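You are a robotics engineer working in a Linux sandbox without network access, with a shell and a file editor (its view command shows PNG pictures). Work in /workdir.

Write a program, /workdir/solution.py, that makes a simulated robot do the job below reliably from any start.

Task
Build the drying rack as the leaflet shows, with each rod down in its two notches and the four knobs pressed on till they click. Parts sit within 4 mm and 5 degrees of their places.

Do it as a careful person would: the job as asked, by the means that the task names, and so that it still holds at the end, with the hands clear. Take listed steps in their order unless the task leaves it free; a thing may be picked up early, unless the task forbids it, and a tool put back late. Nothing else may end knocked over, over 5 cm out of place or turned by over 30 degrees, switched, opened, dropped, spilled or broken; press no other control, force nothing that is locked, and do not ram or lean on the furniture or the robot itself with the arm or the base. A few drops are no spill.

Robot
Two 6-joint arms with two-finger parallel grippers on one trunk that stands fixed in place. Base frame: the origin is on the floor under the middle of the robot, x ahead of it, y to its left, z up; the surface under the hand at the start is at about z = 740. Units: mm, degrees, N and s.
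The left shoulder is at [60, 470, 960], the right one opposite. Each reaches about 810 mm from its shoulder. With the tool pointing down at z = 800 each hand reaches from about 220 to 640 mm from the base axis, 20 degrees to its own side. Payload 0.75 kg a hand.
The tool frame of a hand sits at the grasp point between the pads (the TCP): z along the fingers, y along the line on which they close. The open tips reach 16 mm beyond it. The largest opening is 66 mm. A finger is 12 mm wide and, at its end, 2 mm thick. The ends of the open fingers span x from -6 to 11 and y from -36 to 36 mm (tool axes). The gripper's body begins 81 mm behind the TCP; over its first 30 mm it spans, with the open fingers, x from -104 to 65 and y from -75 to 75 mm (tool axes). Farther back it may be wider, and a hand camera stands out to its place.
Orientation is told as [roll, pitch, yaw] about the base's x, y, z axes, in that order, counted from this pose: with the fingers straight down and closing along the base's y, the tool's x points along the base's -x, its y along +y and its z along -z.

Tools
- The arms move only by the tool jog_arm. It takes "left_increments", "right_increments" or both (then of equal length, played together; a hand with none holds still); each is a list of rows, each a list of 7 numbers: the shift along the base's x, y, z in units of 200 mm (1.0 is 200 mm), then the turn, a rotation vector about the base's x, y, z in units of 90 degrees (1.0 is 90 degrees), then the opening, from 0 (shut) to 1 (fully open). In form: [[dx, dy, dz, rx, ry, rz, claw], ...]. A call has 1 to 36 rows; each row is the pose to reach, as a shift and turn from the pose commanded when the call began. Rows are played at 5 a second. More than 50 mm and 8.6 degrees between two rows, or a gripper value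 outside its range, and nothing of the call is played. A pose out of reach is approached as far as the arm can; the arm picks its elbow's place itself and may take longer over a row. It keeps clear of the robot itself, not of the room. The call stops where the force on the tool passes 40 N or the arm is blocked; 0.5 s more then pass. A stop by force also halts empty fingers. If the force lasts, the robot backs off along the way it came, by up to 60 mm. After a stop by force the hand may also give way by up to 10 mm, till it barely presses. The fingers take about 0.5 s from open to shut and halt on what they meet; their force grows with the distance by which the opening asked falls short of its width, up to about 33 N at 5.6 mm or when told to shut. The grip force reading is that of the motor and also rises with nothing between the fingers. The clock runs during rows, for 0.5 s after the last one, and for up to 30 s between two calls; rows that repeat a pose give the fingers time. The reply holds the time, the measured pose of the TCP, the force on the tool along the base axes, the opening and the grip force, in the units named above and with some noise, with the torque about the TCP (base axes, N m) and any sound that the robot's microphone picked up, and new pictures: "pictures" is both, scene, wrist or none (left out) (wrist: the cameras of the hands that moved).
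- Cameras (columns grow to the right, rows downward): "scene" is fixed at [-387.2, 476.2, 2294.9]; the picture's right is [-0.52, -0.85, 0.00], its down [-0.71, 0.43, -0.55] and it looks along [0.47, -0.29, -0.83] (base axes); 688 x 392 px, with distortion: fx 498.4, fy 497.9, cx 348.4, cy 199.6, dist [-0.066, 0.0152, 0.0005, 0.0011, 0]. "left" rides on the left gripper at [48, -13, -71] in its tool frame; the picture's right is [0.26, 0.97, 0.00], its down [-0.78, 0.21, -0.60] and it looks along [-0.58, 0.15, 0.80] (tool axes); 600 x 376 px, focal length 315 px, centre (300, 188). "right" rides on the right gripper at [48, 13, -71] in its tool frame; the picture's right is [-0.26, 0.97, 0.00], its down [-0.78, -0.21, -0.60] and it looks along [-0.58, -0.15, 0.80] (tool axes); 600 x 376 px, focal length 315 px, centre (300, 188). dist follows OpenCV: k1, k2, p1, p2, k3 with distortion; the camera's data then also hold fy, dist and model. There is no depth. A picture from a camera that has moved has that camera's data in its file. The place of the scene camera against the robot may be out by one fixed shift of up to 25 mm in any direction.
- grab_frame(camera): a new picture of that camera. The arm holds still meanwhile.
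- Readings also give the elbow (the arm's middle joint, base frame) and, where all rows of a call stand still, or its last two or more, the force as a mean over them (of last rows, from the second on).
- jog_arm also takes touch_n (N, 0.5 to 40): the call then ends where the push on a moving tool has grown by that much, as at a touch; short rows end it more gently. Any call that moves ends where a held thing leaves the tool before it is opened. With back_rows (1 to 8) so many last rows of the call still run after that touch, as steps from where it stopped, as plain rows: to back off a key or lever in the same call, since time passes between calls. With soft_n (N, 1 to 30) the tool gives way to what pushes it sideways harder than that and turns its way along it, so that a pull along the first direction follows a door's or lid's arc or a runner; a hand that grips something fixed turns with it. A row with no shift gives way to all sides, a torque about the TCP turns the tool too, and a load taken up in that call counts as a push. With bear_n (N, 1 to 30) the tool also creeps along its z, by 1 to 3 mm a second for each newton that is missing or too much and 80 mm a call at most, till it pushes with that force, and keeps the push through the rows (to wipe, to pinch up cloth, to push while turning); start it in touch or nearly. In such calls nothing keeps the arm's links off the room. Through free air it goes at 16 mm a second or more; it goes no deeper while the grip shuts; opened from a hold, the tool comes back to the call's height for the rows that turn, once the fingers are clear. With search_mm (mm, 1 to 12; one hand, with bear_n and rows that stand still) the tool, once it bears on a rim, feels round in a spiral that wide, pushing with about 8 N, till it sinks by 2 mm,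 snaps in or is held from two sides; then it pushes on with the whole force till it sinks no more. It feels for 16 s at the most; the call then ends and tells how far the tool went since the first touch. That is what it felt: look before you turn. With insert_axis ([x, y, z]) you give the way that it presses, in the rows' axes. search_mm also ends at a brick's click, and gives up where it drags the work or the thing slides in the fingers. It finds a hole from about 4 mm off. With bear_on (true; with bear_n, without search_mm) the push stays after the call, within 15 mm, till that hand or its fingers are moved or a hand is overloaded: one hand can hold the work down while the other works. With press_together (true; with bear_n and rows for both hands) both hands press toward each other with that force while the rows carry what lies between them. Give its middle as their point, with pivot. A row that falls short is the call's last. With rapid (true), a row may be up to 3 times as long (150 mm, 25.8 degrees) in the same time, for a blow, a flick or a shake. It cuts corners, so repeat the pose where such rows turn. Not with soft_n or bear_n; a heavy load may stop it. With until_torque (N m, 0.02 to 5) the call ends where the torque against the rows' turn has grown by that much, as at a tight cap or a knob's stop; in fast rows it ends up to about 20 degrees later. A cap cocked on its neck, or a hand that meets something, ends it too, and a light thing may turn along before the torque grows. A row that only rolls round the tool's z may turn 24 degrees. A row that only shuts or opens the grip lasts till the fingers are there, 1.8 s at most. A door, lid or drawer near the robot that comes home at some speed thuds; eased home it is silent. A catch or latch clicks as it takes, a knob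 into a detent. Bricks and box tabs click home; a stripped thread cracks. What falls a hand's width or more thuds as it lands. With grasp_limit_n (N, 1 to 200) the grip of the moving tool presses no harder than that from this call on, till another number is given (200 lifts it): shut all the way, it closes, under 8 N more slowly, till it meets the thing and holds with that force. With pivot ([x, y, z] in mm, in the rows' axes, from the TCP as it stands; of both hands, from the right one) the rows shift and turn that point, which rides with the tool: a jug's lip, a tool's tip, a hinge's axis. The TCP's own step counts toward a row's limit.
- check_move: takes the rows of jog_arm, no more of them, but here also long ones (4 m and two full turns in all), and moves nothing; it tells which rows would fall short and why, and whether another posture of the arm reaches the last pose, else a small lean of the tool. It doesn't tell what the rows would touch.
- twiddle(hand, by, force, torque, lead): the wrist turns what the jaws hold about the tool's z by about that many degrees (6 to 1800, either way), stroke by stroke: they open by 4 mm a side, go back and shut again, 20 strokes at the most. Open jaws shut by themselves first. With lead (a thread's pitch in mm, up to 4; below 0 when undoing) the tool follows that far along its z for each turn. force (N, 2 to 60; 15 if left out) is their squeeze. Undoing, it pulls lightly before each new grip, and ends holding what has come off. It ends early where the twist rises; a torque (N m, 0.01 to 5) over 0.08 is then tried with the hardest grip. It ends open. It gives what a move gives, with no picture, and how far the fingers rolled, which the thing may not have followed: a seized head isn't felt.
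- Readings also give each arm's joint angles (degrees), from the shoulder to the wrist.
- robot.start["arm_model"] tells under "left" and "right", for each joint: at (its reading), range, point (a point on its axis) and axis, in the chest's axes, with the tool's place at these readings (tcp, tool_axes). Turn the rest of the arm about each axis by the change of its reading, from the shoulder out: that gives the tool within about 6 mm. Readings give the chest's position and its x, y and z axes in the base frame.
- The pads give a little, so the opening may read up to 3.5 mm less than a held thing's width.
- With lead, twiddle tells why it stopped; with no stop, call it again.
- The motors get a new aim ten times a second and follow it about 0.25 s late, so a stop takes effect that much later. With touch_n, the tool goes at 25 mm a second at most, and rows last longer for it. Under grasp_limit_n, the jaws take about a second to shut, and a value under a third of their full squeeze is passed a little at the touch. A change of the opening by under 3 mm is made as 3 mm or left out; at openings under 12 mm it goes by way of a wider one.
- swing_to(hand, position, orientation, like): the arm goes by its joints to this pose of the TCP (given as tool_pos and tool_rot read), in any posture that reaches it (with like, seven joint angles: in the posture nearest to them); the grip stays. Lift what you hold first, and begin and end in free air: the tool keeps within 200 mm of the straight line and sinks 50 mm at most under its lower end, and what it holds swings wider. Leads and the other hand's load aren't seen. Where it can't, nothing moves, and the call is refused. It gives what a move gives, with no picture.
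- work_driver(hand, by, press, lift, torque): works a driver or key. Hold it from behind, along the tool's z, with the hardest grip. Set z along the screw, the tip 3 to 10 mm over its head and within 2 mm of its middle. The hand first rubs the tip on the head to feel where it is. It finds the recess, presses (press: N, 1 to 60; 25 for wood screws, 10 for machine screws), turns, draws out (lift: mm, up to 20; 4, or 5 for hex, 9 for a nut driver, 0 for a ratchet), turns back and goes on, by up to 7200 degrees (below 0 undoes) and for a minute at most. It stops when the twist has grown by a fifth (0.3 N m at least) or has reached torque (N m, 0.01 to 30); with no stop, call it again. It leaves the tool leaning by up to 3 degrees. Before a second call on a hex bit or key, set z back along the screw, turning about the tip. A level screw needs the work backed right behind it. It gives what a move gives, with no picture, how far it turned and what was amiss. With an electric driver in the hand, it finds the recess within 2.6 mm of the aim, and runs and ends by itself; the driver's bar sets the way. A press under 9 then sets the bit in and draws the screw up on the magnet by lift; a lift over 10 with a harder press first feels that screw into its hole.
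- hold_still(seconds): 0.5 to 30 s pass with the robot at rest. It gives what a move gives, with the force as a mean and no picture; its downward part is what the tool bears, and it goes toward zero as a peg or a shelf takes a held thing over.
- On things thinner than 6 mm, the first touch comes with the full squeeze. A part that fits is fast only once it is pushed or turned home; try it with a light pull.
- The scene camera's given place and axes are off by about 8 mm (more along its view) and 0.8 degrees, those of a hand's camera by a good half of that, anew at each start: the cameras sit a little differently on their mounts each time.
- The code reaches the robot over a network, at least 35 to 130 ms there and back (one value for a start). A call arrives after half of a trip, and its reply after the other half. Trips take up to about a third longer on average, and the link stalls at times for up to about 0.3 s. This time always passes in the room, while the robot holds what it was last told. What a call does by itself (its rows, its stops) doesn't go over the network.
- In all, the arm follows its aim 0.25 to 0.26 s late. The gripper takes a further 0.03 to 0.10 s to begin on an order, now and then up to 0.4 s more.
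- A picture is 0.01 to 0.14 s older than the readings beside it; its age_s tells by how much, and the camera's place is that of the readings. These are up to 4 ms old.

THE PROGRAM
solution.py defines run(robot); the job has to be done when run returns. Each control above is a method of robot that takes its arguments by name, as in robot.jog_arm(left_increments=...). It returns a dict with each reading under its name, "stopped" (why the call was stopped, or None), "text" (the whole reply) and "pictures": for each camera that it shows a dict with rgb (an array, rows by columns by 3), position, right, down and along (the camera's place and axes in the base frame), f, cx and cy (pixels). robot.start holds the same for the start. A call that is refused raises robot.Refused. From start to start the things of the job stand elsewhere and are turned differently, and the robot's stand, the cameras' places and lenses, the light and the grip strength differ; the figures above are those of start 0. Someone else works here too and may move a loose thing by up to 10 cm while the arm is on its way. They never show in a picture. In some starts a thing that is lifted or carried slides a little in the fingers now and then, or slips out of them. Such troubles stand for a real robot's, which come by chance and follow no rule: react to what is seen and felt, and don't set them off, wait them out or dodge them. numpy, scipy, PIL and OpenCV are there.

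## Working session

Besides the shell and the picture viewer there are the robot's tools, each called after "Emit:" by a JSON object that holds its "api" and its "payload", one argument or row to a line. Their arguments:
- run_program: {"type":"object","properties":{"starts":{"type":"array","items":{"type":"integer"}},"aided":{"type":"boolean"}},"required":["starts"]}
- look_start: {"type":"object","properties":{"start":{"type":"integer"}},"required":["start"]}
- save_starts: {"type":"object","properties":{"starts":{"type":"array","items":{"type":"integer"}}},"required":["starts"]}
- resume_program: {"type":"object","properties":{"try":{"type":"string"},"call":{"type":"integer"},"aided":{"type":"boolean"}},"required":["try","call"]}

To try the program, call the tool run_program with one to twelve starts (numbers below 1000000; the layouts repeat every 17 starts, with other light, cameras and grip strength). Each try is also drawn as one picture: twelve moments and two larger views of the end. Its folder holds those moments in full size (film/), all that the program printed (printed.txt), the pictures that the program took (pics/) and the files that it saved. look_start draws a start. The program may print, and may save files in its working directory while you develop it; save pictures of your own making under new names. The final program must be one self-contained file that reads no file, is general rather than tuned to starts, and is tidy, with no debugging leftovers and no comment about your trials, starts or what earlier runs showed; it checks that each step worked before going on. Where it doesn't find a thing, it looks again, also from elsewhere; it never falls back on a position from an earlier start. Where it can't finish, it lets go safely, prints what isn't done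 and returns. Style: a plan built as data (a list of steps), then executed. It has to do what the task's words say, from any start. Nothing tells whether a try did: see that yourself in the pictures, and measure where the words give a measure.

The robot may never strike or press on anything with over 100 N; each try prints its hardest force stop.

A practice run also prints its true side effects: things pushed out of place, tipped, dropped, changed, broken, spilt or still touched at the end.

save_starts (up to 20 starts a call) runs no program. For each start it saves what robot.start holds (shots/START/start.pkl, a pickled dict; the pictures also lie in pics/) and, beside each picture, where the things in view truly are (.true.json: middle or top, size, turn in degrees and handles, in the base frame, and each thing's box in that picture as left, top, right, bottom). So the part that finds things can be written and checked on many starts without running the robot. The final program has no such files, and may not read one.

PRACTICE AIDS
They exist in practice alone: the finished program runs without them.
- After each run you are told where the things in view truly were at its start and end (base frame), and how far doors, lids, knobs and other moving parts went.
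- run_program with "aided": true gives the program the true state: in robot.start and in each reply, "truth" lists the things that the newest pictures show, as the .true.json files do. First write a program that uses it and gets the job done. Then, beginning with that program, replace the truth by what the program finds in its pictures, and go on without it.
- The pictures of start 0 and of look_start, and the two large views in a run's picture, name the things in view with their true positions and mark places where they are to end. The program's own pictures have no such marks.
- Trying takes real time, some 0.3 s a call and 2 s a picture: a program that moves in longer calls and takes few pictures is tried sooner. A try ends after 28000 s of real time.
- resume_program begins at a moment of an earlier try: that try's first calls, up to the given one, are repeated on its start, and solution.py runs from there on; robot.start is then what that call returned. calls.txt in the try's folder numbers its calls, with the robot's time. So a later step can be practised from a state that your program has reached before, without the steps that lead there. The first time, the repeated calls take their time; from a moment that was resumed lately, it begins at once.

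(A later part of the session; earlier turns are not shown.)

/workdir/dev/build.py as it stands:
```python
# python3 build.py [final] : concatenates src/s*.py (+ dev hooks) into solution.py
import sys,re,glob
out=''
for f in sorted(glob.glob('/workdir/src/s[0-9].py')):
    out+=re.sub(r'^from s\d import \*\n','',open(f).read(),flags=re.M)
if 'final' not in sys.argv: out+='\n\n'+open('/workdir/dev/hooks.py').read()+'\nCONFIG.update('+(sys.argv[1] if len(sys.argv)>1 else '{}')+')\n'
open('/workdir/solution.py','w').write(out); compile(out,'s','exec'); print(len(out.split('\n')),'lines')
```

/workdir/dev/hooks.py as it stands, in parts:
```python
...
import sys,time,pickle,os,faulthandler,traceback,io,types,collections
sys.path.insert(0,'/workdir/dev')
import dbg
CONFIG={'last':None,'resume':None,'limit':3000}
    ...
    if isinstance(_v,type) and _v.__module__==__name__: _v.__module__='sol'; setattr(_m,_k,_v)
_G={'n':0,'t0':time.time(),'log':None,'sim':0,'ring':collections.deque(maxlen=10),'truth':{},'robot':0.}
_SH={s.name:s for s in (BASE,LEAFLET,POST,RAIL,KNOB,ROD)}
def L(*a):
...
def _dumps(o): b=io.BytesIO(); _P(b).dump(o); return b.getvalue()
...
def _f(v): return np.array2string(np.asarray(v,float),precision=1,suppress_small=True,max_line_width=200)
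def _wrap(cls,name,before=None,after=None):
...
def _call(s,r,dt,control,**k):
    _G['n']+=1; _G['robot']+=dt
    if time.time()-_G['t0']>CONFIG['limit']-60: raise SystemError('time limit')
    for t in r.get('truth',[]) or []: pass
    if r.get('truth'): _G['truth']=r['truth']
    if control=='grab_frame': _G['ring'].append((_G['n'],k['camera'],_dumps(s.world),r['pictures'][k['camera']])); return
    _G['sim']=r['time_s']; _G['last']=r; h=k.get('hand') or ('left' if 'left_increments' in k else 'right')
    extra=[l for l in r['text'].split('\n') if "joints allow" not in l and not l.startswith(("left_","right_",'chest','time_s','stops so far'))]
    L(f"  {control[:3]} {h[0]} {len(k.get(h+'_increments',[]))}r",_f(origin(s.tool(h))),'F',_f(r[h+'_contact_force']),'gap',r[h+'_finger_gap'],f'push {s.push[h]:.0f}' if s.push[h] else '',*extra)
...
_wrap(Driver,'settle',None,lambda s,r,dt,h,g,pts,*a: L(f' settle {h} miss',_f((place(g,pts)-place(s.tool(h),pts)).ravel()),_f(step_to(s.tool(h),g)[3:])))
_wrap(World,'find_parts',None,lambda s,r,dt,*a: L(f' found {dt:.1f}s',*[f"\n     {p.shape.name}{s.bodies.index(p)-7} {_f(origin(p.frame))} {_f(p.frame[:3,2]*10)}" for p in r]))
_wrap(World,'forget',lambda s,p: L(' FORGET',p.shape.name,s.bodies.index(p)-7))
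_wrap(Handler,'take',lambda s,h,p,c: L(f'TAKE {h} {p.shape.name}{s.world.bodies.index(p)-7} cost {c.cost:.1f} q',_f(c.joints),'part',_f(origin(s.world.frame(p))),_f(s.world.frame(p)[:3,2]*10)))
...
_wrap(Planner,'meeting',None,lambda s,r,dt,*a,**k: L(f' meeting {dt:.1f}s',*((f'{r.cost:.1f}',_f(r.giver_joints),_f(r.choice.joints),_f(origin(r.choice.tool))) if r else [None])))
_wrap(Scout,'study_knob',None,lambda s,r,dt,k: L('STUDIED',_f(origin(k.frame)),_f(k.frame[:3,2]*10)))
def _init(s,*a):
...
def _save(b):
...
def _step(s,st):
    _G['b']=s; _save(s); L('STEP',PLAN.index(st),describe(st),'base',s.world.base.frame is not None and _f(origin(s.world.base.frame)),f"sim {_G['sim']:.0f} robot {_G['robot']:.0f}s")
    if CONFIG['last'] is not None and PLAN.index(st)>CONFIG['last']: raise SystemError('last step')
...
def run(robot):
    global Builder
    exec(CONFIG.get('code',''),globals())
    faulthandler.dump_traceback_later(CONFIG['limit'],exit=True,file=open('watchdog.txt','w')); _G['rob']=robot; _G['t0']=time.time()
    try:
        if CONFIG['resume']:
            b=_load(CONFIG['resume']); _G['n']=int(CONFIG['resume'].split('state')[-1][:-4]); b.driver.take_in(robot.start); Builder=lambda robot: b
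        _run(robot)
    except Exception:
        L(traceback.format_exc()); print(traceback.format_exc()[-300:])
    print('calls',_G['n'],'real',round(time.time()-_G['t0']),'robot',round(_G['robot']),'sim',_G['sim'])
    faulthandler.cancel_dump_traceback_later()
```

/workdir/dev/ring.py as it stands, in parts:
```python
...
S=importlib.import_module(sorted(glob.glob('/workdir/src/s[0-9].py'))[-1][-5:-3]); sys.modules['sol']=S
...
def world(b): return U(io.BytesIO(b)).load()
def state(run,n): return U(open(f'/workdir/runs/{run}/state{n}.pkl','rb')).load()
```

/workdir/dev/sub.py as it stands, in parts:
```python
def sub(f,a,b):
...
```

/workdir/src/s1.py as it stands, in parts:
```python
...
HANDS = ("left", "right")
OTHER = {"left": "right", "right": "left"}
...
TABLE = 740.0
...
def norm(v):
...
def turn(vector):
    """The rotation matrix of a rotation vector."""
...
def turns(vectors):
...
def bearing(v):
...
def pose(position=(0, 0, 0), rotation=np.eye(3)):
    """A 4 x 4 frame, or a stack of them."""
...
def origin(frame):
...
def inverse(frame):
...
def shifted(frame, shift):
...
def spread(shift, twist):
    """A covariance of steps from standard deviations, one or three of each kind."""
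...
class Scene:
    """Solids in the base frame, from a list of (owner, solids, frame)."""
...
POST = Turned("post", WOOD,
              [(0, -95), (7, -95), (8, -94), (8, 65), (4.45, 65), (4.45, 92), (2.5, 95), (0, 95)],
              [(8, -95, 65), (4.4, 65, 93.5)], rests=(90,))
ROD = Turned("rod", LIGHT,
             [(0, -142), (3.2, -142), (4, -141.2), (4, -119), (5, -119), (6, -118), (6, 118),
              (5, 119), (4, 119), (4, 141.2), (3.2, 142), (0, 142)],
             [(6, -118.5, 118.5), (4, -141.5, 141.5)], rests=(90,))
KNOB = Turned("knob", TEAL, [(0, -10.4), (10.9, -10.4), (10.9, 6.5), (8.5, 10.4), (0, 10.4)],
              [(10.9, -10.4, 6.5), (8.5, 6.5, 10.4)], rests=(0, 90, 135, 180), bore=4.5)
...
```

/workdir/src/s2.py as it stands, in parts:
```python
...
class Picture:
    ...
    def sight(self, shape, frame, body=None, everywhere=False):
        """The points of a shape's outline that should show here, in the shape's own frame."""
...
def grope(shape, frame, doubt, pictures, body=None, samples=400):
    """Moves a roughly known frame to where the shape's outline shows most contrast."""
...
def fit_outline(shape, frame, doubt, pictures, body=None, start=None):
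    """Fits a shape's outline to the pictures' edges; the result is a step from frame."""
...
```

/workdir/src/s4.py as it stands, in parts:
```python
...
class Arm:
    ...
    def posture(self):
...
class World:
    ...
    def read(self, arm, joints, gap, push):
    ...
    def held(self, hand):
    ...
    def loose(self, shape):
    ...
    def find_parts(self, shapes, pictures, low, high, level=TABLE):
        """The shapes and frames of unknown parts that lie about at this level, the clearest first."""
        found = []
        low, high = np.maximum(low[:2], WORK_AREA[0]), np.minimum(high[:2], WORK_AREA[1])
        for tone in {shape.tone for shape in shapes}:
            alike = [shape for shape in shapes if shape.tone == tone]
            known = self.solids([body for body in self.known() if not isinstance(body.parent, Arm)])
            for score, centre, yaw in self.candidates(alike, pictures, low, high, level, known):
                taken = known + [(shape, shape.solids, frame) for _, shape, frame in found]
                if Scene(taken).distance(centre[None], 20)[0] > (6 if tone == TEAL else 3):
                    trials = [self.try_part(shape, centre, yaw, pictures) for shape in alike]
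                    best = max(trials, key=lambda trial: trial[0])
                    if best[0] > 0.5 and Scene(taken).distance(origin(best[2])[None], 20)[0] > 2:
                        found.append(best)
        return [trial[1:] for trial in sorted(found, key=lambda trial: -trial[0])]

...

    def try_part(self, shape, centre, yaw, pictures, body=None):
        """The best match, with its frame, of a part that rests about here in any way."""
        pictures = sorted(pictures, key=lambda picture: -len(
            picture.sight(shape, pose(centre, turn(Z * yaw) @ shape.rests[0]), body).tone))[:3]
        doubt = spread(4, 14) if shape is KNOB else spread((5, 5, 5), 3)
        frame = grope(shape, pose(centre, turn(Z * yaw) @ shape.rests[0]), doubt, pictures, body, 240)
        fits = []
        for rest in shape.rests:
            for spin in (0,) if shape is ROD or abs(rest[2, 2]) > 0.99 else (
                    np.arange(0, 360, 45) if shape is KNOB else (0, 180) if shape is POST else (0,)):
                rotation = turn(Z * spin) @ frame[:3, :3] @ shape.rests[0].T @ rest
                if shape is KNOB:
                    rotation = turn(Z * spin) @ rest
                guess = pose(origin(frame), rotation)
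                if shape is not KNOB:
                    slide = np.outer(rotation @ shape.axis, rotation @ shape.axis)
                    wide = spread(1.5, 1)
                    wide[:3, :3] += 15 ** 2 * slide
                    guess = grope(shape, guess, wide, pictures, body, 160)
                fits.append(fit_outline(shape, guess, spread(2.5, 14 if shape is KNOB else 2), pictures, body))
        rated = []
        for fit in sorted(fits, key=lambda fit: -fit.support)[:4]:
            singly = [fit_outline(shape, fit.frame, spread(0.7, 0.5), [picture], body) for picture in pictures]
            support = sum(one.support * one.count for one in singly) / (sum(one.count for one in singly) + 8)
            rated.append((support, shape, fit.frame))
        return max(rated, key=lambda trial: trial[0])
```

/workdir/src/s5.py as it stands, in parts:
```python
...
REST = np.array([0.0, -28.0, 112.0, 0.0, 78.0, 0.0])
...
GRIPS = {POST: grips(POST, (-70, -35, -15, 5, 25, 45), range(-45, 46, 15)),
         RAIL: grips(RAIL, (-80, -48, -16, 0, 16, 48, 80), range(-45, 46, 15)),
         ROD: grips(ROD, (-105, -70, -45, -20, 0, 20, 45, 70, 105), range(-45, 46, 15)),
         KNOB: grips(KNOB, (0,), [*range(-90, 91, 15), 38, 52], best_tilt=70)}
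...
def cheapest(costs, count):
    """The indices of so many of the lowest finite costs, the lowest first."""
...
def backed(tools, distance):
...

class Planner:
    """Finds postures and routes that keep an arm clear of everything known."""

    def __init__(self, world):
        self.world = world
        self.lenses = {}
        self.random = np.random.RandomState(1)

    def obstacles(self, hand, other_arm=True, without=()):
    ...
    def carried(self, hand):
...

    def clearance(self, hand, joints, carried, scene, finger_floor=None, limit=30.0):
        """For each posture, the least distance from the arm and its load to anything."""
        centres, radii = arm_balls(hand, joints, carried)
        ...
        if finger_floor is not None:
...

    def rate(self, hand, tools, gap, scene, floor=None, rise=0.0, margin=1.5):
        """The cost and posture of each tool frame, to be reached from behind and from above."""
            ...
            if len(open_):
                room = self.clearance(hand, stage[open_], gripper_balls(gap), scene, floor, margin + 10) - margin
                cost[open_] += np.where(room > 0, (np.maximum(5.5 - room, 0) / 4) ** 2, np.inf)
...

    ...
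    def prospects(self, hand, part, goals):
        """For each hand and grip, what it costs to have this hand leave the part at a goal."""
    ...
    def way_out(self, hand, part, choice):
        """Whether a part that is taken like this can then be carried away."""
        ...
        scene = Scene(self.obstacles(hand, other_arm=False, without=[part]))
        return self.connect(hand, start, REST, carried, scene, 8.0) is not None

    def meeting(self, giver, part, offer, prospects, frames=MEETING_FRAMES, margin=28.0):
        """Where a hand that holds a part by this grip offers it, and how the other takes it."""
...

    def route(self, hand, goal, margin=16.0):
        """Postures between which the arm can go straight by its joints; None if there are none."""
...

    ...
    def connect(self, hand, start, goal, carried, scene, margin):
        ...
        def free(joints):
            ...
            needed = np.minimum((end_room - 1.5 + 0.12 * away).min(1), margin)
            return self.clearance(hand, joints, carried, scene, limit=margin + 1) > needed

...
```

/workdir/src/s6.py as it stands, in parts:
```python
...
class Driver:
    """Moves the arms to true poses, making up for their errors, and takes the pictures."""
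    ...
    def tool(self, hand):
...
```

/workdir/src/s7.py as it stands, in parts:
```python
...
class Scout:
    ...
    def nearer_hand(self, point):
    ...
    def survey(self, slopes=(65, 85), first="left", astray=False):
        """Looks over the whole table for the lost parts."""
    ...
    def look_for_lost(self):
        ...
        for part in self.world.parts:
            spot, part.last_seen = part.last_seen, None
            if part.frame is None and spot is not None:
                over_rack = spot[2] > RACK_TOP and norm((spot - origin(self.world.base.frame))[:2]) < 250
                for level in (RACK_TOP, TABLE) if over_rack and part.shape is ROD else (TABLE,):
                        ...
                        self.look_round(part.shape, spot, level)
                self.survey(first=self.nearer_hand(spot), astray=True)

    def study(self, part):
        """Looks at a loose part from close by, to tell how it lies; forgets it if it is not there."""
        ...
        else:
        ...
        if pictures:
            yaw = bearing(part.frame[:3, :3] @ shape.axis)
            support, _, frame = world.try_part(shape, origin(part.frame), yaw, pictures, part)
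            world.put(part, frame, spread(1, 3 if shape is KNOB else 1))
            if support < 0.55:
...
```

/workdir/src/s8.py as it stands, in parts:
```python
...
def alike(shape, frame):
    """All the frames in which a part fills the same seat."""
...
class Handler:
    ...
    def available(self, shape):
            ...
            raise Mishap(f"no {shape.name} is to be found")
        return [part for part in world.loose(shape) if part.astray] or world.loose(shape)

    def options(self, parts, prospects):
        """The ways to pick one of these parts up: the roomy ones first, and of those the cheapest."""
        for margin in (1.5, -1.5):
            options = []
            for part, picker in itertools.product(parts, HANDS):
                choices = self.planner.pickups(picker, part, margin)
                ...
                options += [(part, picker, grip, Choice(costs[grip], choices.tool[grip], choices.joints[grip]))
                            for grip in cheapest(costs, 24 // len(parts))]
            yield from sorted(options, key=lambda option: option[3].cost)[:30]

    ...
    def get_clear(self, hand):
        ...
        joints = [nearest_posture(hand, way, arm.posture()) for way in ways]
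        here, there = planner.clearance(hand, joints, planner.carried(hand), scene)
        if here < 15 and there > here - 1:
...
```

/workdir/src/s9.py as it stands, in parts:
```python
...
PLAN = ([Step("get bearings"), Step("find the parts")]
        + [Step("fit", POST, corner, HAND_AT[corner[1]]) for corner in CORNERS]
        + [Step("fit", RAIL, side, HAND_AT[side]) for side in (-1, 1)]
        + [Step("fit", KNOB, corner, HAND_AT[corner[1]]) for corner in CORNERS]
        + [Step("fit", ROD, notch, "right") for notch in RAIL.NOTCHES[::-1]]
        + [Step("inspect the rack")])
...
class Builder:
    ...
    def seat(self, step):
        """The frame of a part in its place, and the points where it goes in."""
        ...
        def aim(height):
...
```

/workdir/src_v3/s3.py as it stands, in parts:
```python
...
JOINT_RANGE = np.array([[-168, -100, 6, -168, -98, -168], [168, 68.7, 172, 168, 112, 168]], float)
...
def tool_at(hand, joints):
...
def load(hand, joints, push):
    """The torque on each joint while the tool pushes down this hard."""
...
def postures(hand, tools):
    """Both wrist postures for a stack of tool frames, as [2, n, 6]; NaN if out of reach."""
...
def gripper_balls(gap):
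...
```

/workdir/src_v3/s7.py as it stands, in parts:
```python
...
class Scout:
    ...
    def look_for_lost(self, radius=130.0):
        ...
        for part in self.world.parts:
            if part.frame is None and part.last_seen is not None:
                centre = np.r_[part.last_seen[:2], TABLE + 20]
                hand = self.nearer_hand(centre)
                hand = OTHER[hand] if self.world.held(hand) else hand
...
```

```bash
cd /workdir && python3 - <<'EOF'
import sys; sys.path.insert(0,'/workdir/dev')
from sub import sub
sub('src/s7.py','''            spot, part.last_seen = part.last_seen, None
            if part.frame is None and spot is not None:
''','''            if part.frame is None and part.last_seen is not None:
                spot = part.last_seen
''')
sub('src/s7.py','''                self.survey(first=self.nearer_hand(spot), astray=True)
''','''                self.survey(first=self.nearer_hand(spot), astray=True)
                part.last_seen = None
''')
sub('src/s7.py','''            yaw = bearing(part.frame[:3, :3] @ shape.axis)
            support, _, frame = world.try_part(shape, origin(part.frame), yaw, pictures, part)
''','''            support, _, frame = world.try_part(shape, part.frame, pictures, part)
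''')
sub('src/s4.py','''                    trials = [self.try_part(shape, centre, yaw, pictures) for shape in alike]
''','''                    trials = [self.try_part(shape, pose(centre, turn(Z * yaw) @ shape.rests[0]), pictures)
                              for shape in alike]
''')
s=open('/workdir/src/s4.py').read()
i=s.index('    def try_part('); j=s.index('        rated = []')
s=s[:i]+'''    def try_part(self, shape, frame, pictures, body=None):
        """The best match, with its frame, of a part that lies about like this, either way round or up."""
        pictures = sorted(pictures, key=lambda picture: -len(picture.sight(shape, frame, body).tone))[:3]
        frame = grope(shape, frame, spread(4, 14) if shape is KNOB else spread(5, (5, 5, 3)), pictures, body, 300)
        fits = []
        for rest in shape.rests:
            for spin in (0,) if shape is ROD or abs(rest[2, 2]) > 0.99 else (
                    np.arange(0, 360, 45) if shape is KNOB else (0, 180) if shape is POST else (0,)):
                guess = pose(origin(frame), turn(Z * spin) @ rest)
                if shape is not KNOB:
                    guess[:3, :3] = frame[:3, :3] @ shape.rests[0].T @ guess[:3, :3]
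                    axis, wide = guess[:3, :3] @ shape.axis, spread(1.5, 1)
                    wide[:3, :3] += 15 ** 2 * np.outer(axis, axis)
                    guess = grope(shape, guess, wide, pictures, body, 160)
                fits.append(fit_outline(shape, guess, spread(2.5, 14 if shape is KNOB else 2), pictures, body))
'''+s[j:]
open('/workdir/src/s4.py','w').write(s)
sub('src/s8.py','''        return [part for part in world.loose(shape) if part.astray] or world.loose(shape)
''','''        return sorted(world.loose(shape), key=lambda part: not part.astray)
''')
sub('src/s8.py','''        """The ways to pick one of these parts up: the roomy ones first, and of those the cheapest."""
        for margin in (1.5, -1.5):
            options = []
            for part, picker in itertools.product(parts, HANDS):''','''        """The ways to pick one of these parts up: what is astray first, then the roomy and cheap ways."""
        groups = [[part for part in parts if part.astray == astray] for astray in (True, False)]
        for group, margin in itertools.product(groups, (1.5, -1.5)):
            options = []
            for part, picker in itertools.product(group, HANDS):''')
sub('src/s8.py','24 // len(parts))]','24 // len(group))]')
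# hooks
sub('dev/hooks.py',"_wrap(Scout,'study_knob',None,lambda s,r,dt,k: L('STUDIED',_f(origin(k.frame)),_f(k.frame[:3,2]*10)))",
"_wrap(Scout,'study',None,lambda s,r,dt,k: L('STUDIED',k.shape.name,*((_f(origin(k.frame)),_f(k.frame[:3,:3]@k.shape.axis*10)) if k.frame is not None else ['GONE'])))")
s=open('/workdir/dev/hooks.py').read()
i=s.index("_wrap(World,'find_parts'"); j=s.index("_wrap(World,'forget'")
s=s[:i]+'''def _dumpfind(w,shapes,pics,low,high,level=TABLE):
    if _G['n']<90 and not CONFIG['resume']: return
    ps=[dict(rgb=cv2.imencode('.png',p.rgb)[1],frame=p.frame,focal=p.focal,centre=p.centre,free=cv2.imencode('.png',p.free)[1],hiding=p.hiding,scene=p.scene) for p in pics]
    open(f"find{_G['n']}.pkl",'wb').write(_dumps((w,shapes,ps,low,high,level,_G['truth'])))
def _found(s,r,dt,shapes,*a):
    L(f' found {dt:.1f}s',*[f"| {sh.name} {_f(origin(f))} {_f(f[:3,:3]@sh.axis*10)}" for sh,f in r][:20])
    if _G['n']>=90 or CONFIG['resume']: L('   TRUTH',*[f"| {k} {v}" for k,v in _G['truth'].items() if any(sh.name in k for sh in shapes)])
_wrap(World,'find_parts',_dumpfind,_found)
_call0=Driver.call
def _dropcall(s,control,**k):
    st=_G.get('step'); plan=_G.get('drops',{})
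    if control=='jog_arm' and st in plan:
        h='left' if 'left_increments' in k else 'right'; rows=k[h+'_increments']; held=[x for x in HANDS if s.world.held(x)]
        if held and len(rows)>=10 and s.claw[held[0]]==0 and _G['rnd'].rand()<(0.55 if held[0]==h else 0.12):
            del plan[st]; g=held[0]; L('FORCED DROP',g,s.world.held(g).shape.name)
            if g==h:
                n=_G['rnd'].randint(3,len(rows)-3); rows=[list(r) for r in rows[:n+2]]
                for r in rows[n:]: r[6]=0.7
                _call0(s,control,**{**k,h+'_increments':rows})
            else: _call0(s,control,pictures='none',**{g+'_increments':[[0]*6+[0.7]]*3})
            r=_call0(s,control,pictures='none',**{g+'_increments':[[0]*7]*4}); r['stopped']='forced drop'; s.aim[g]=None; return r
    return _call0(s,control,**k)
Driver.call=_dropcall
'''+s[j:]
s=s.replace("""    for t in r.get('truth',[]) or []: pass
    if r.get('truth'): _G['truth']=r['truth']
""","""    for t in r.get('truth',[]) or []: _G['truth'][t['name']]=(_G['n'],t.get('middle') or t.get('top'),t.get('turn'))
""")
s=s.replace("_G['b']=s; _save(s);","_G['b']=s; _G['step']=PLAN.index(st); _save(s);")
s=s.replace("""    try:
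        if CONFIG['resume']:""","""    _G['rnd']=R=np.random.RandomState(int(abs(sum(robot.start['left_tool_pos'])*1e3+sum(robot.start['left_joint angles'])*77))%10**8+CONFIG.get('seed',0))
    _G['drops']=dict.fromkeys(eval(CONFIG.get('drops','[]'))); L('DROPS',list(_G['drops']))
    try:
        if CONFIG['resume']:""")
open('/workdir/dev/hooks.py','w').write(s)
EOF
f=$(ls shots/*/pics/*scene.true.json | head -1); python3 -c "
import json;d=json.load(open('$f'));print(type(d));print(str(d)[:900])"; python3 dev/m4.py 0 4 | tail -12
```

```text
<class 'dict'>
{'time_s': 0.0, 'things': [{'name': 'rack base', 'centre': [397.0, -33.0, 760.0], 'size': [300.0, 216.0, 40.0], 'yaw': -90.0, 'tilt': 0, 'foot_top_z': [740.0, 780.0], 'box': [313, 183, 415, 261]}, {'name': 'rack post', 'centre': [355.0, 349.0, 756.0], 'size': [16.0, 16.0, 190.0], 'yaw': -90.0, 'tilt': 90, 'foot_top_z': [747.0, 765.0], 'box': [266, 267, 289, 301]}, {'name': 'rack post', 'centre': [355.0, 299.0, 756.0], 'size': [16.0, 16.0, 190.0], 'yaw': -90.0, 'tilt': 90, 'foot_top_z': [747.0, 765.0], 'box': [288, 269, 302, 293]}, {'name': 'rack post', 'centre': [355.0, 249.0, 756.0], 'size': [16.0, 16.0, 190.0], 'yaw': -90.0, 'tilt': 90, 'foot_top_z': [747.0, 765.0], 'box': [287, 241, 315, 287]}, {'name': 'rack post', 'centre': [355.0, 199.0, 756.0], 'size': [16.0, 16.0, 190.0], 'yaw': -90.0, 'tilt': 90, 'foot_top_z': [747.0, 765.0], 'box': [300, 235, 329, 279]}, {'name': 'notched rail'Traceback (most recent call last):
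  File "/workdir/dev/m4.py", line 32, in <module>
    c=P.pickups(h,p).cost+pr[h]+S.norm(S.origin(p.frame)-S.SHOULDER[h])/1000; opts.append((c.min(),c.argmin(),h,p))
      ~~~~~~~~~^^^^^
TypeError: Planner.pickups() missing 1 required positional argument: 'margin'
```

```bash
cd /workdir && python3 - <<'EOF'
s=open('/workdir/dev/hooks.py').read()
s=s.replace("""    for t in r.get('truth',[]) or []: _G['truth'][t['name']]=(_G['n'],t.get('middle') or t.get('top'),t.get('turn'))
""","""    if control=='grab_frame' and r.get('truth'):
        T=r['truth']; _G['truth'].append((_G['n'],T['things'] if isinstance(T,dict) else T))
""").replace("'truth':{}","'truth':collections.deque(maxlen=12)")
s=s.replace("""    if _G['n']>=90 or CONFIG['resume']: L('   TRUTH',*[f"| {k} {v}" for k,v in _G['truth'].items() if any(sh.name in k for sh in shapes)])
""","""    try:
        known=[origin(s.frame(p)) for p in s.known()]; seen={}
        for n,T in _G['truth']:
            for t in T:
                if any(sh.name in t['name'] for sh in shapes) and 'centre' in t and min(norm(k-t['centre']) for k in known)>8: seen[tuple(t['centre'])]=f"| {n}: {t['centre']} y{t.get('yaw')} t{t.get('tilt')}"
        if _G['n']>=90 or CONFIG['resume']: L('   TRUTH',*list(seen.values())[-4:])
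    except Exception as e: L('truth?',repr(e))
""")
open('/workdir/dev/hooks.py','w').write(s)
EOF
sed -i 's/P.pickups(h,p)/P.pickups(h,p,1.5)/' dev/m4.py; time python3 dev/m4.py 0 4 | tail -12
cat > dev/t8.py <<'EOF'
import sys,time; sys.path.insert(0,'/workdir/dev')
from ring import *
np.set_printoptions(precision=1,suppress=True,linewidth=200)
def test(run,n,shape,frames,stepi):
    b=state(run,n); w=b.world; pl=b.planner
    for p in w.parts: p.astray=p.studied=False
    step=S.PLAN[stepi]; goals=S.alike(shape,b.seat(step)[0])
    p=w.loose(shape)[0]; p.astray=True
    pr,direct=pl.prospects(step.hand,p,goals)
    for fr in frames:
        p.frame=w.base.frame@fr; t=time.time(); res='NONE'; k=0
        for part,picker,grip,ch in b.handler.options([p],pr):
            k+=1
            passed=picker!=step.hand or direct[grip]>pr[step.hand][grip]
            if pl.way_out(picker,part,ch) and (not passed or pl.meeting(picker,part,S.GRIPS[shape].tool[grip],pr[S.OTHER[picker]])):
                res=f"{picker} cost {ch.cost:.1f} passed {passed} z {ch.tool[:3,2]} at {S.origin(S.inverse(p.frame)@ch.tool)}"; break
        print(shape.name,S.origin(fr),round(S.bearing(fr[:3,:3]@shape.axis)),'->',k,res,f'{time.time()-t:.1f}s',flush=True)
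def lie(sh,x,y,yaw,r=0): return S.pose((x,y,18.1+sh.radius),S.turn(S.Z*yaw)@sh.rests[r])
if __name__=='__main__':
    test('017_start8',240,S.POST,[lie(S.POST,10,-45,0),lie(S.POST,-50,0,90),lie(S.POST,60,20,70),lie(S.POST,0,110,0)],5)
    test('017_start0',748,S.ROD,[lie(S.ROD,68,25,100),lie(S.ROD,0,0,90),lie(S.ROD,-50,10,88),lie(S.ROD,0,0,45),lie(S.ROD,30,-30,85)],16)
EOF
python3 dev/t8.py
```

```text
0 True [ 685. -108.] po10h po10h po0 po1 ra10h ra1 kn14h kn14h kn1 kn6 ro1 ro1 ro1 ro1 ro3
4 True [ 597. -131.] po10h po10h po0 po1 ra11h ra1 kn15h kn14h kn1 kn4 ro0 ro0 ro0 ro0 ro1
post [ 10.  -45.   26.1] 0 -> 1 left cost 10.3 passed False z [ 0.3  0.  -1. ] at [-11.2  -0.   25.5] 0.1s
post [-50.    0.   26.1] 90 -> 1 left cost 2.5 passed False z [ 0.  -0.3 -1. ] at [-11.2  -0.    4.5] 0.1s
post [60.  20.  26.1] 70 -> 1 left cost 3.5 passed False z [-0.1 -0.2 -1. ] at [-11.2  -0.  -15.5] 0.1s
post [  0.  110.   26.1] 0 -> 1 left cost 20.9 passed True z [ 0.3  0.  -1. ] at [-11.2  -0.  -14.5] 0.4s
rod [68.  25.  24.1] 100 -> 1 left cost 18.4 passed True z [ 0.1 -0.7 -0.7] at [ -8.   -0.  117.9] 0.6s
rod [ 0.   0.  24.1] 90 -> 2 NONE 1.8s
rod [-50.   10.   24.1] 88 -> 6 NONE 5.7s
rod [ 0.   0.  24.1] 45 -> 5 NONE 6.4s
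rod [ 30.  -30.   24.1] 85 -> 1 right cost 26.7 passed True z [ 0.1  0.7 -0.7] at [  -8.    -0.  -117.9] 0.7s
real	0m28.569s
user	0m24.332s
sys	0m3.744s
```

```bash
cd /workdir && ls runs/017_start0/state* | tr '\n' ' ' | sed 's/runs.017_start0.state//g' ; echo; python3 - <<'EOF'
import sys; sys.path.insert(0,'/workdir/dev')
from t8 import *
F=[lie(S.ROD,68,25,100),lie(S.ROD,0,0,90),lie(S.ROD,-50,10,88),lie(S.ROD,0,0,45),lie(S.ROD,30,-30,85),lie(S.ROD,55,0,92),lie(S.ROD,20,10,110)]
test('017_start0',545,S.ROD,F,12)
test('017_start0',545,S.KNOB,[],11) if 0 else 0
EOF
```

```text
0.pkl 136.pkl 190.pkl 225.pkl 259.pkl 309.pkl 343.pkl 405.pkl 44.pkl 459.pkl 498.pkl 545.pkl 556.pkl 589.pkl 634.pkl 678.pkl 710.pkl 747.pkl 748.pkl 750.pkl 752.pkl 754.pkl 756.pkl 758.pkl 82.pkl 
rod [68.  25.  24.1] 100 -> 1 right cost 3.9 passed False z [-0.   0.3 -1. ] at [-13.2  -0.  -20. ] 1.2s
rod [ 0.   0.  24.1] 90 -> 12 right cost 6.6 passed False z [ 0.  -0.3 -1. ] at [-13.2  -0.  -20. ] 16.5s
rod [-50.   10.   24.1] 88 -> 9 right cost 3.7 passed False z [-0.  -0.3 -1. ] at [-13.2  -0.  -20. ] 11.7s
rod [ 0.   0.  24.1] 45 -> 1 right cost 2.2 passed False z [ 0.2  0.2 -1. ] at [-13.2  -0.   -0. ] 0.1s
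rod [ 30.  -30.   24.1] 85 -> 9 right cost 7.1 passed False z [-0.  -0.3 -1. ] at [-11.5  -0.  -13.4] 12.2s
rod [55.   0.  24.1] 92 -> 16 right cost 4.8 passed False z [-0.   0.5 -0.9] at [-10.3  -0.   60.2] 23.1s
rod [20.  10.  24.1] 110 -> 4 right cost 3.2 passed False z [ 0. -0. -1.] at [-11.6  -0.  -16.6] 5.5s
```

```bash
cd /workdir && python3 - <<'EOF'
import sys; sys.path.insert(0,'/workdir/dev')
from sub import sub
s=open('/workdir/src/s5.py').read()
i=s.index('    def route(self')
s=s[:i]+'''    def route(self, hand, goal, margin):
        """Postures between which the arm can go straight by its joints; None if there are none."""
        start, scene = self.world.arms[hand].posture(), Scene(self.obstacles(hand))
        return Passage(hand, start, goal, self.carried(hand), scene, margin).find(self.random)
'''
i=s.index('    def clearance(self'); j=s.index('    def rate(self')
clear=s[i:j]; s=s[:i]+s[j:]
clear='\n'.join(l[4:] if l.startswith('    ') else l for l in clear.split('\n')).replace('def clearance(self, ','def clearance(')
s=s.replace('self.clearance(','clearance(')
s=s.replace("return self.connect(hand, start, REST, carried, scene, 8.0) is not None","return Passage(hand, start, REST, carried, scene, 8.0).find(self.random) is not None")
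passage='''
class Passage:
    """The search for a route between two postures; near them less than the margin will do."""

    def __init__(self, hand, start, goal, carried, scene, margin):
        self.hand, self.carried, self.scene, self.margin = hand, carried, scene, margin
        self.ends = np.array([start, goal])
        self.end_points = origin(tool_at(hand, self.ends))
        self.end_room = clearance(hand, self.ends, carried, scene, limit=margin + 1)

    def free(self, joints, extra=0.0):
        away = np.linalg.norm(origin(tool_at(self.hand, joints))[:, None] - self.end_points, axis=-1)
        needed = np.minimum((self.end_room - 1.5 + 0.12 * away).min(1), self.margin) + extra
        in_range = ((joints > JOINT_RANGE[0] - 1) & (joints < JOINT_RANGE[1] + 1)).all(1)
        return in_range & (clearance(self.hand, joints, self.carried, self.scene, limit=self.margin + 2) > needed)

    def straight(self, a, b):
        count = int(np.abs((b - a) * [1, 1, 0.8, 0.4, 0.5, 0.3]).max() / 1.2) + 3
        return self.free(np.linspace(a, b, count)[1:]).all()

    def near(self, end, tools):
        both = postures(self.hand, np.array(tools)).reshape(-1, 6)
        return both[np.abs(both - end).max(1) < 110]

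    def detours(self, random):
        """Postures above, behind and round both ends, and between them."""
        start, goal = self.ends
        nodes = [start + random.rand(50, 1) * (goal - start) - [0, 22, 0, 0, 0, 0]
                 + random.randn(50, 6) * [14, 14, 16, 20, 20, 25]]
        for end, tool in zip(self.ends, tool_at(self.hand, self.ends)):
            nodes += [self.near(end, [shifted(tool, Z * height) for height in (50, 110, 190)]
                                + [backed(tool, distance) for distance in (50, 110)]),
                      end - np.outer([12, 25, 40], np.eye(6)[1]),
                      end - [0, 10, 0, 0, 0, 0] + random.randn(8, 6) * [8, 8, 10, 12, 12, 15]]
        return np.vstack(nodes)

    def wriggle(self, random):
        """Postures that lead out of a narrow start, from a tree of small steps."""
        def marks(joints):
            tools = tool_at(self.hand, joints)
            points = np.array([(0, 0, -120), self.carried[len(gripper_balls(0)), :3], self.carried[-1, :3]])
            return (points @ tools[:, :3, :3].transpose(0, 2, 1) + origin(tools)[:, None]).reshape(-1, 9)

        tool, tree, parents = tool_at(self.hand, self.ends[0]), self.ends[:1], [0]
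        for _ in range(90):
            aims = self.near(self.ends[0], pose(origin(tool) + random.randn(150, 3) * 130 + 80 * Z,
                                                turns(random.randn(150, 3) * [15, 15, 45]) @ tool[:3, :3]))
            distances = cdist(marks(aims), marks(tree))
            nearest = distances.argmin(1)
            steps = tree[nearest] + (aims - tree[nearest]) * np.minimum(22 / distances.min(1), 1)[:, None]
            good = self.free(steps, 0.7) & (steps[:, 2] > 27)
            tree, parents = np.vstack([tree, steps[good]]), parents + list(nearest[good])
            away = np.linalg.norm((marks(tree) - marks(tree[:1])).reshape(-1, 3, 3), axis=2).min(1)
            if away.max() > 250:
                break
        chain = [away.argmax()]
        while chain[-1]:
            chain.append(parents[chain[-1]])
        return tree[chain[:-1]]

    def shortest(self, nodes):
        nodes = np.vstack([self.ends, nodes[self.free(nodes) & (nodes[:, 2] > 27)]])
        lengths = np.linalg.norm((nodes[:, None] - nodes) * [1, 1, 1, 0.5, 0.5, 0.4], axis=-1)
        lengths, proven = 3 + lengths + lengths ** 2 / 150, set()
        for _ in range(600):
            costs, before = dijkstra(lengths, indices=0, return_predecessors=True)
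            if costs[1] > 1e5:
                break
            chain = [1]
            while chain[0] != 0:
                chain.insert(0, before[chain[0]])
            for a, b in zip(chain, chain[1:]):
                if (a, b) not in proven and not self.straight(nodes[a], nodes[b]):
                    lengths[a, b] = lengths[b, a] = 1e6
                    break
                proven.add((a, b))
            else:
                return list(nodes[chain[1:]])
        return None

    def find(self, random):
        if self.end_room[1] < -2:
            return None
        if self.straight(*self.ends):
            return [self.ends[1]]
        for attempt in range(3):
            nodes = self.detours(random)
            if attempt and len(self.carried) > len(gripper_balls(0)):
                nodes = np.vstack([nodes, self.wriggle(random)])
            route = self.shortest(nodes)
            if route:
                return route
        return None


'''
s=s.replace('class Planner:',clear+passage+'class Planner:')
open('/workdir/src/s5.py','w').write(s)
sub('src/s8.py','planner.clearance(hand, joints,','clearance(hand, joints,')
EOF
cat > dev/t10.py <<'EOF'
import sys; sys.path.insert(0,'/workdir/dev')
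from t8 import *
F=[lie(S.ROD,68,25,100),lie(S.ROD,0,0,90),lie(S.ROD,-50,10,88),lie(S.ROD,0,0,45),lie(S.ROD,30,-30,85),lie(S.ROD,55,0,92),lie(S.ROD,20,10,110)]
test('017_start0',545,S.ROD,F,12)
test('017_start0',678,S.ROD,F[1:6],14)
EOF
timeout 550 python3 dev/t10.py
```

```text
rod [68.  25.  24.1] 100 -> 1 right cost 3.9 passed False z [-0.   0.3 -1. ] at [-13.2  -0.  -20. ] 1.2s
rod [ 0.   0.  24.1] 90 -> 1 right cost 2.3 passed False z [-0.   0.3 -1. ] at [-13.2  -0.   -0. ] 1.9s
rod [-50.   10.   24.1] 88 -> 1 right cost 2.2 passed False z [ 0.   0.3 -1. ] at [-13.2  -0.   -0. ] 1.1s
rod [ 0.   0.  24.1] 45 -> 1 right cost 2.2 passed False z [ 0.2  0.2 -1. ] at [-13.2  -0.   -0. ] 0.1s
rod [ 30.  -30.   24.1] 85 -> 1 right cost 2.4 passed False z [ 0.   0.3 -1. ] at [-13.2  -0.   20. ] 3.6s
rod [55.   0.  24.1] 92 -> 2 right cost 2.5 passed False z [-0.   0.3 -1. ] at [-13.2  -0.  -20. ] 7.2s
rod [20.  10.  24.1] 110 -> 1 right cost 2.4 passed False z [-0.1  0.2 -1. ] at [-13.2  -0.   -0. ] 1.2s
rod [ 0.   0.  24.1] 90 -> 2 right cost 7.4 passed False z [ 0.2  0.5 -0.8] at [-9.9  2.6 60.2] 4.9s
rod [-50.   10.   24.1] 88 -> 1 right cost 2.2 passed False z [ 0.   0.3 -1. ] at [-13.2  -0.   -0. ] 2.7s
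rod [ 0.   0.  24.1] 45 -> 1 right cost 3.2 passed False z [ 0.5  0.2 -0.8] at [-13.2   3.5  -4. ] 3.5s
rod [ 30.  -30.   24.1] 85 -> 1 right cost 26.8 passed True z [ 0.1  0.7 -0.7] at [  -8.    -0.  -117.9] 0.6s
rod [55.   0.  24.1] 92 -> 0 NONE 0.1s
```

```bash
cd /workdir && cp -r src src_v4 && python3 dev/build.py "{'limit':4800,'drops':'[R.randint(2,6)]*(R.rand()<.6)+[R.randint(6,8)]*(R.rand()<.6)+[R.randint(8,12)]*(R.rand()<.6)+[R.randint(12,17)]'}" && python3 -c "import solution" && df -h /workdir | tail -1 && du -sh runs && (nohup sh -c 'for i in $(seq 1 100); do free -m | sed -n 2p; sleep 40; done' > /tmp/mem.txt 2>&1 &)
```

```text
2452 lines
/dev/vda        252G  4.2G   77G   6% /
2.7G	runs
```

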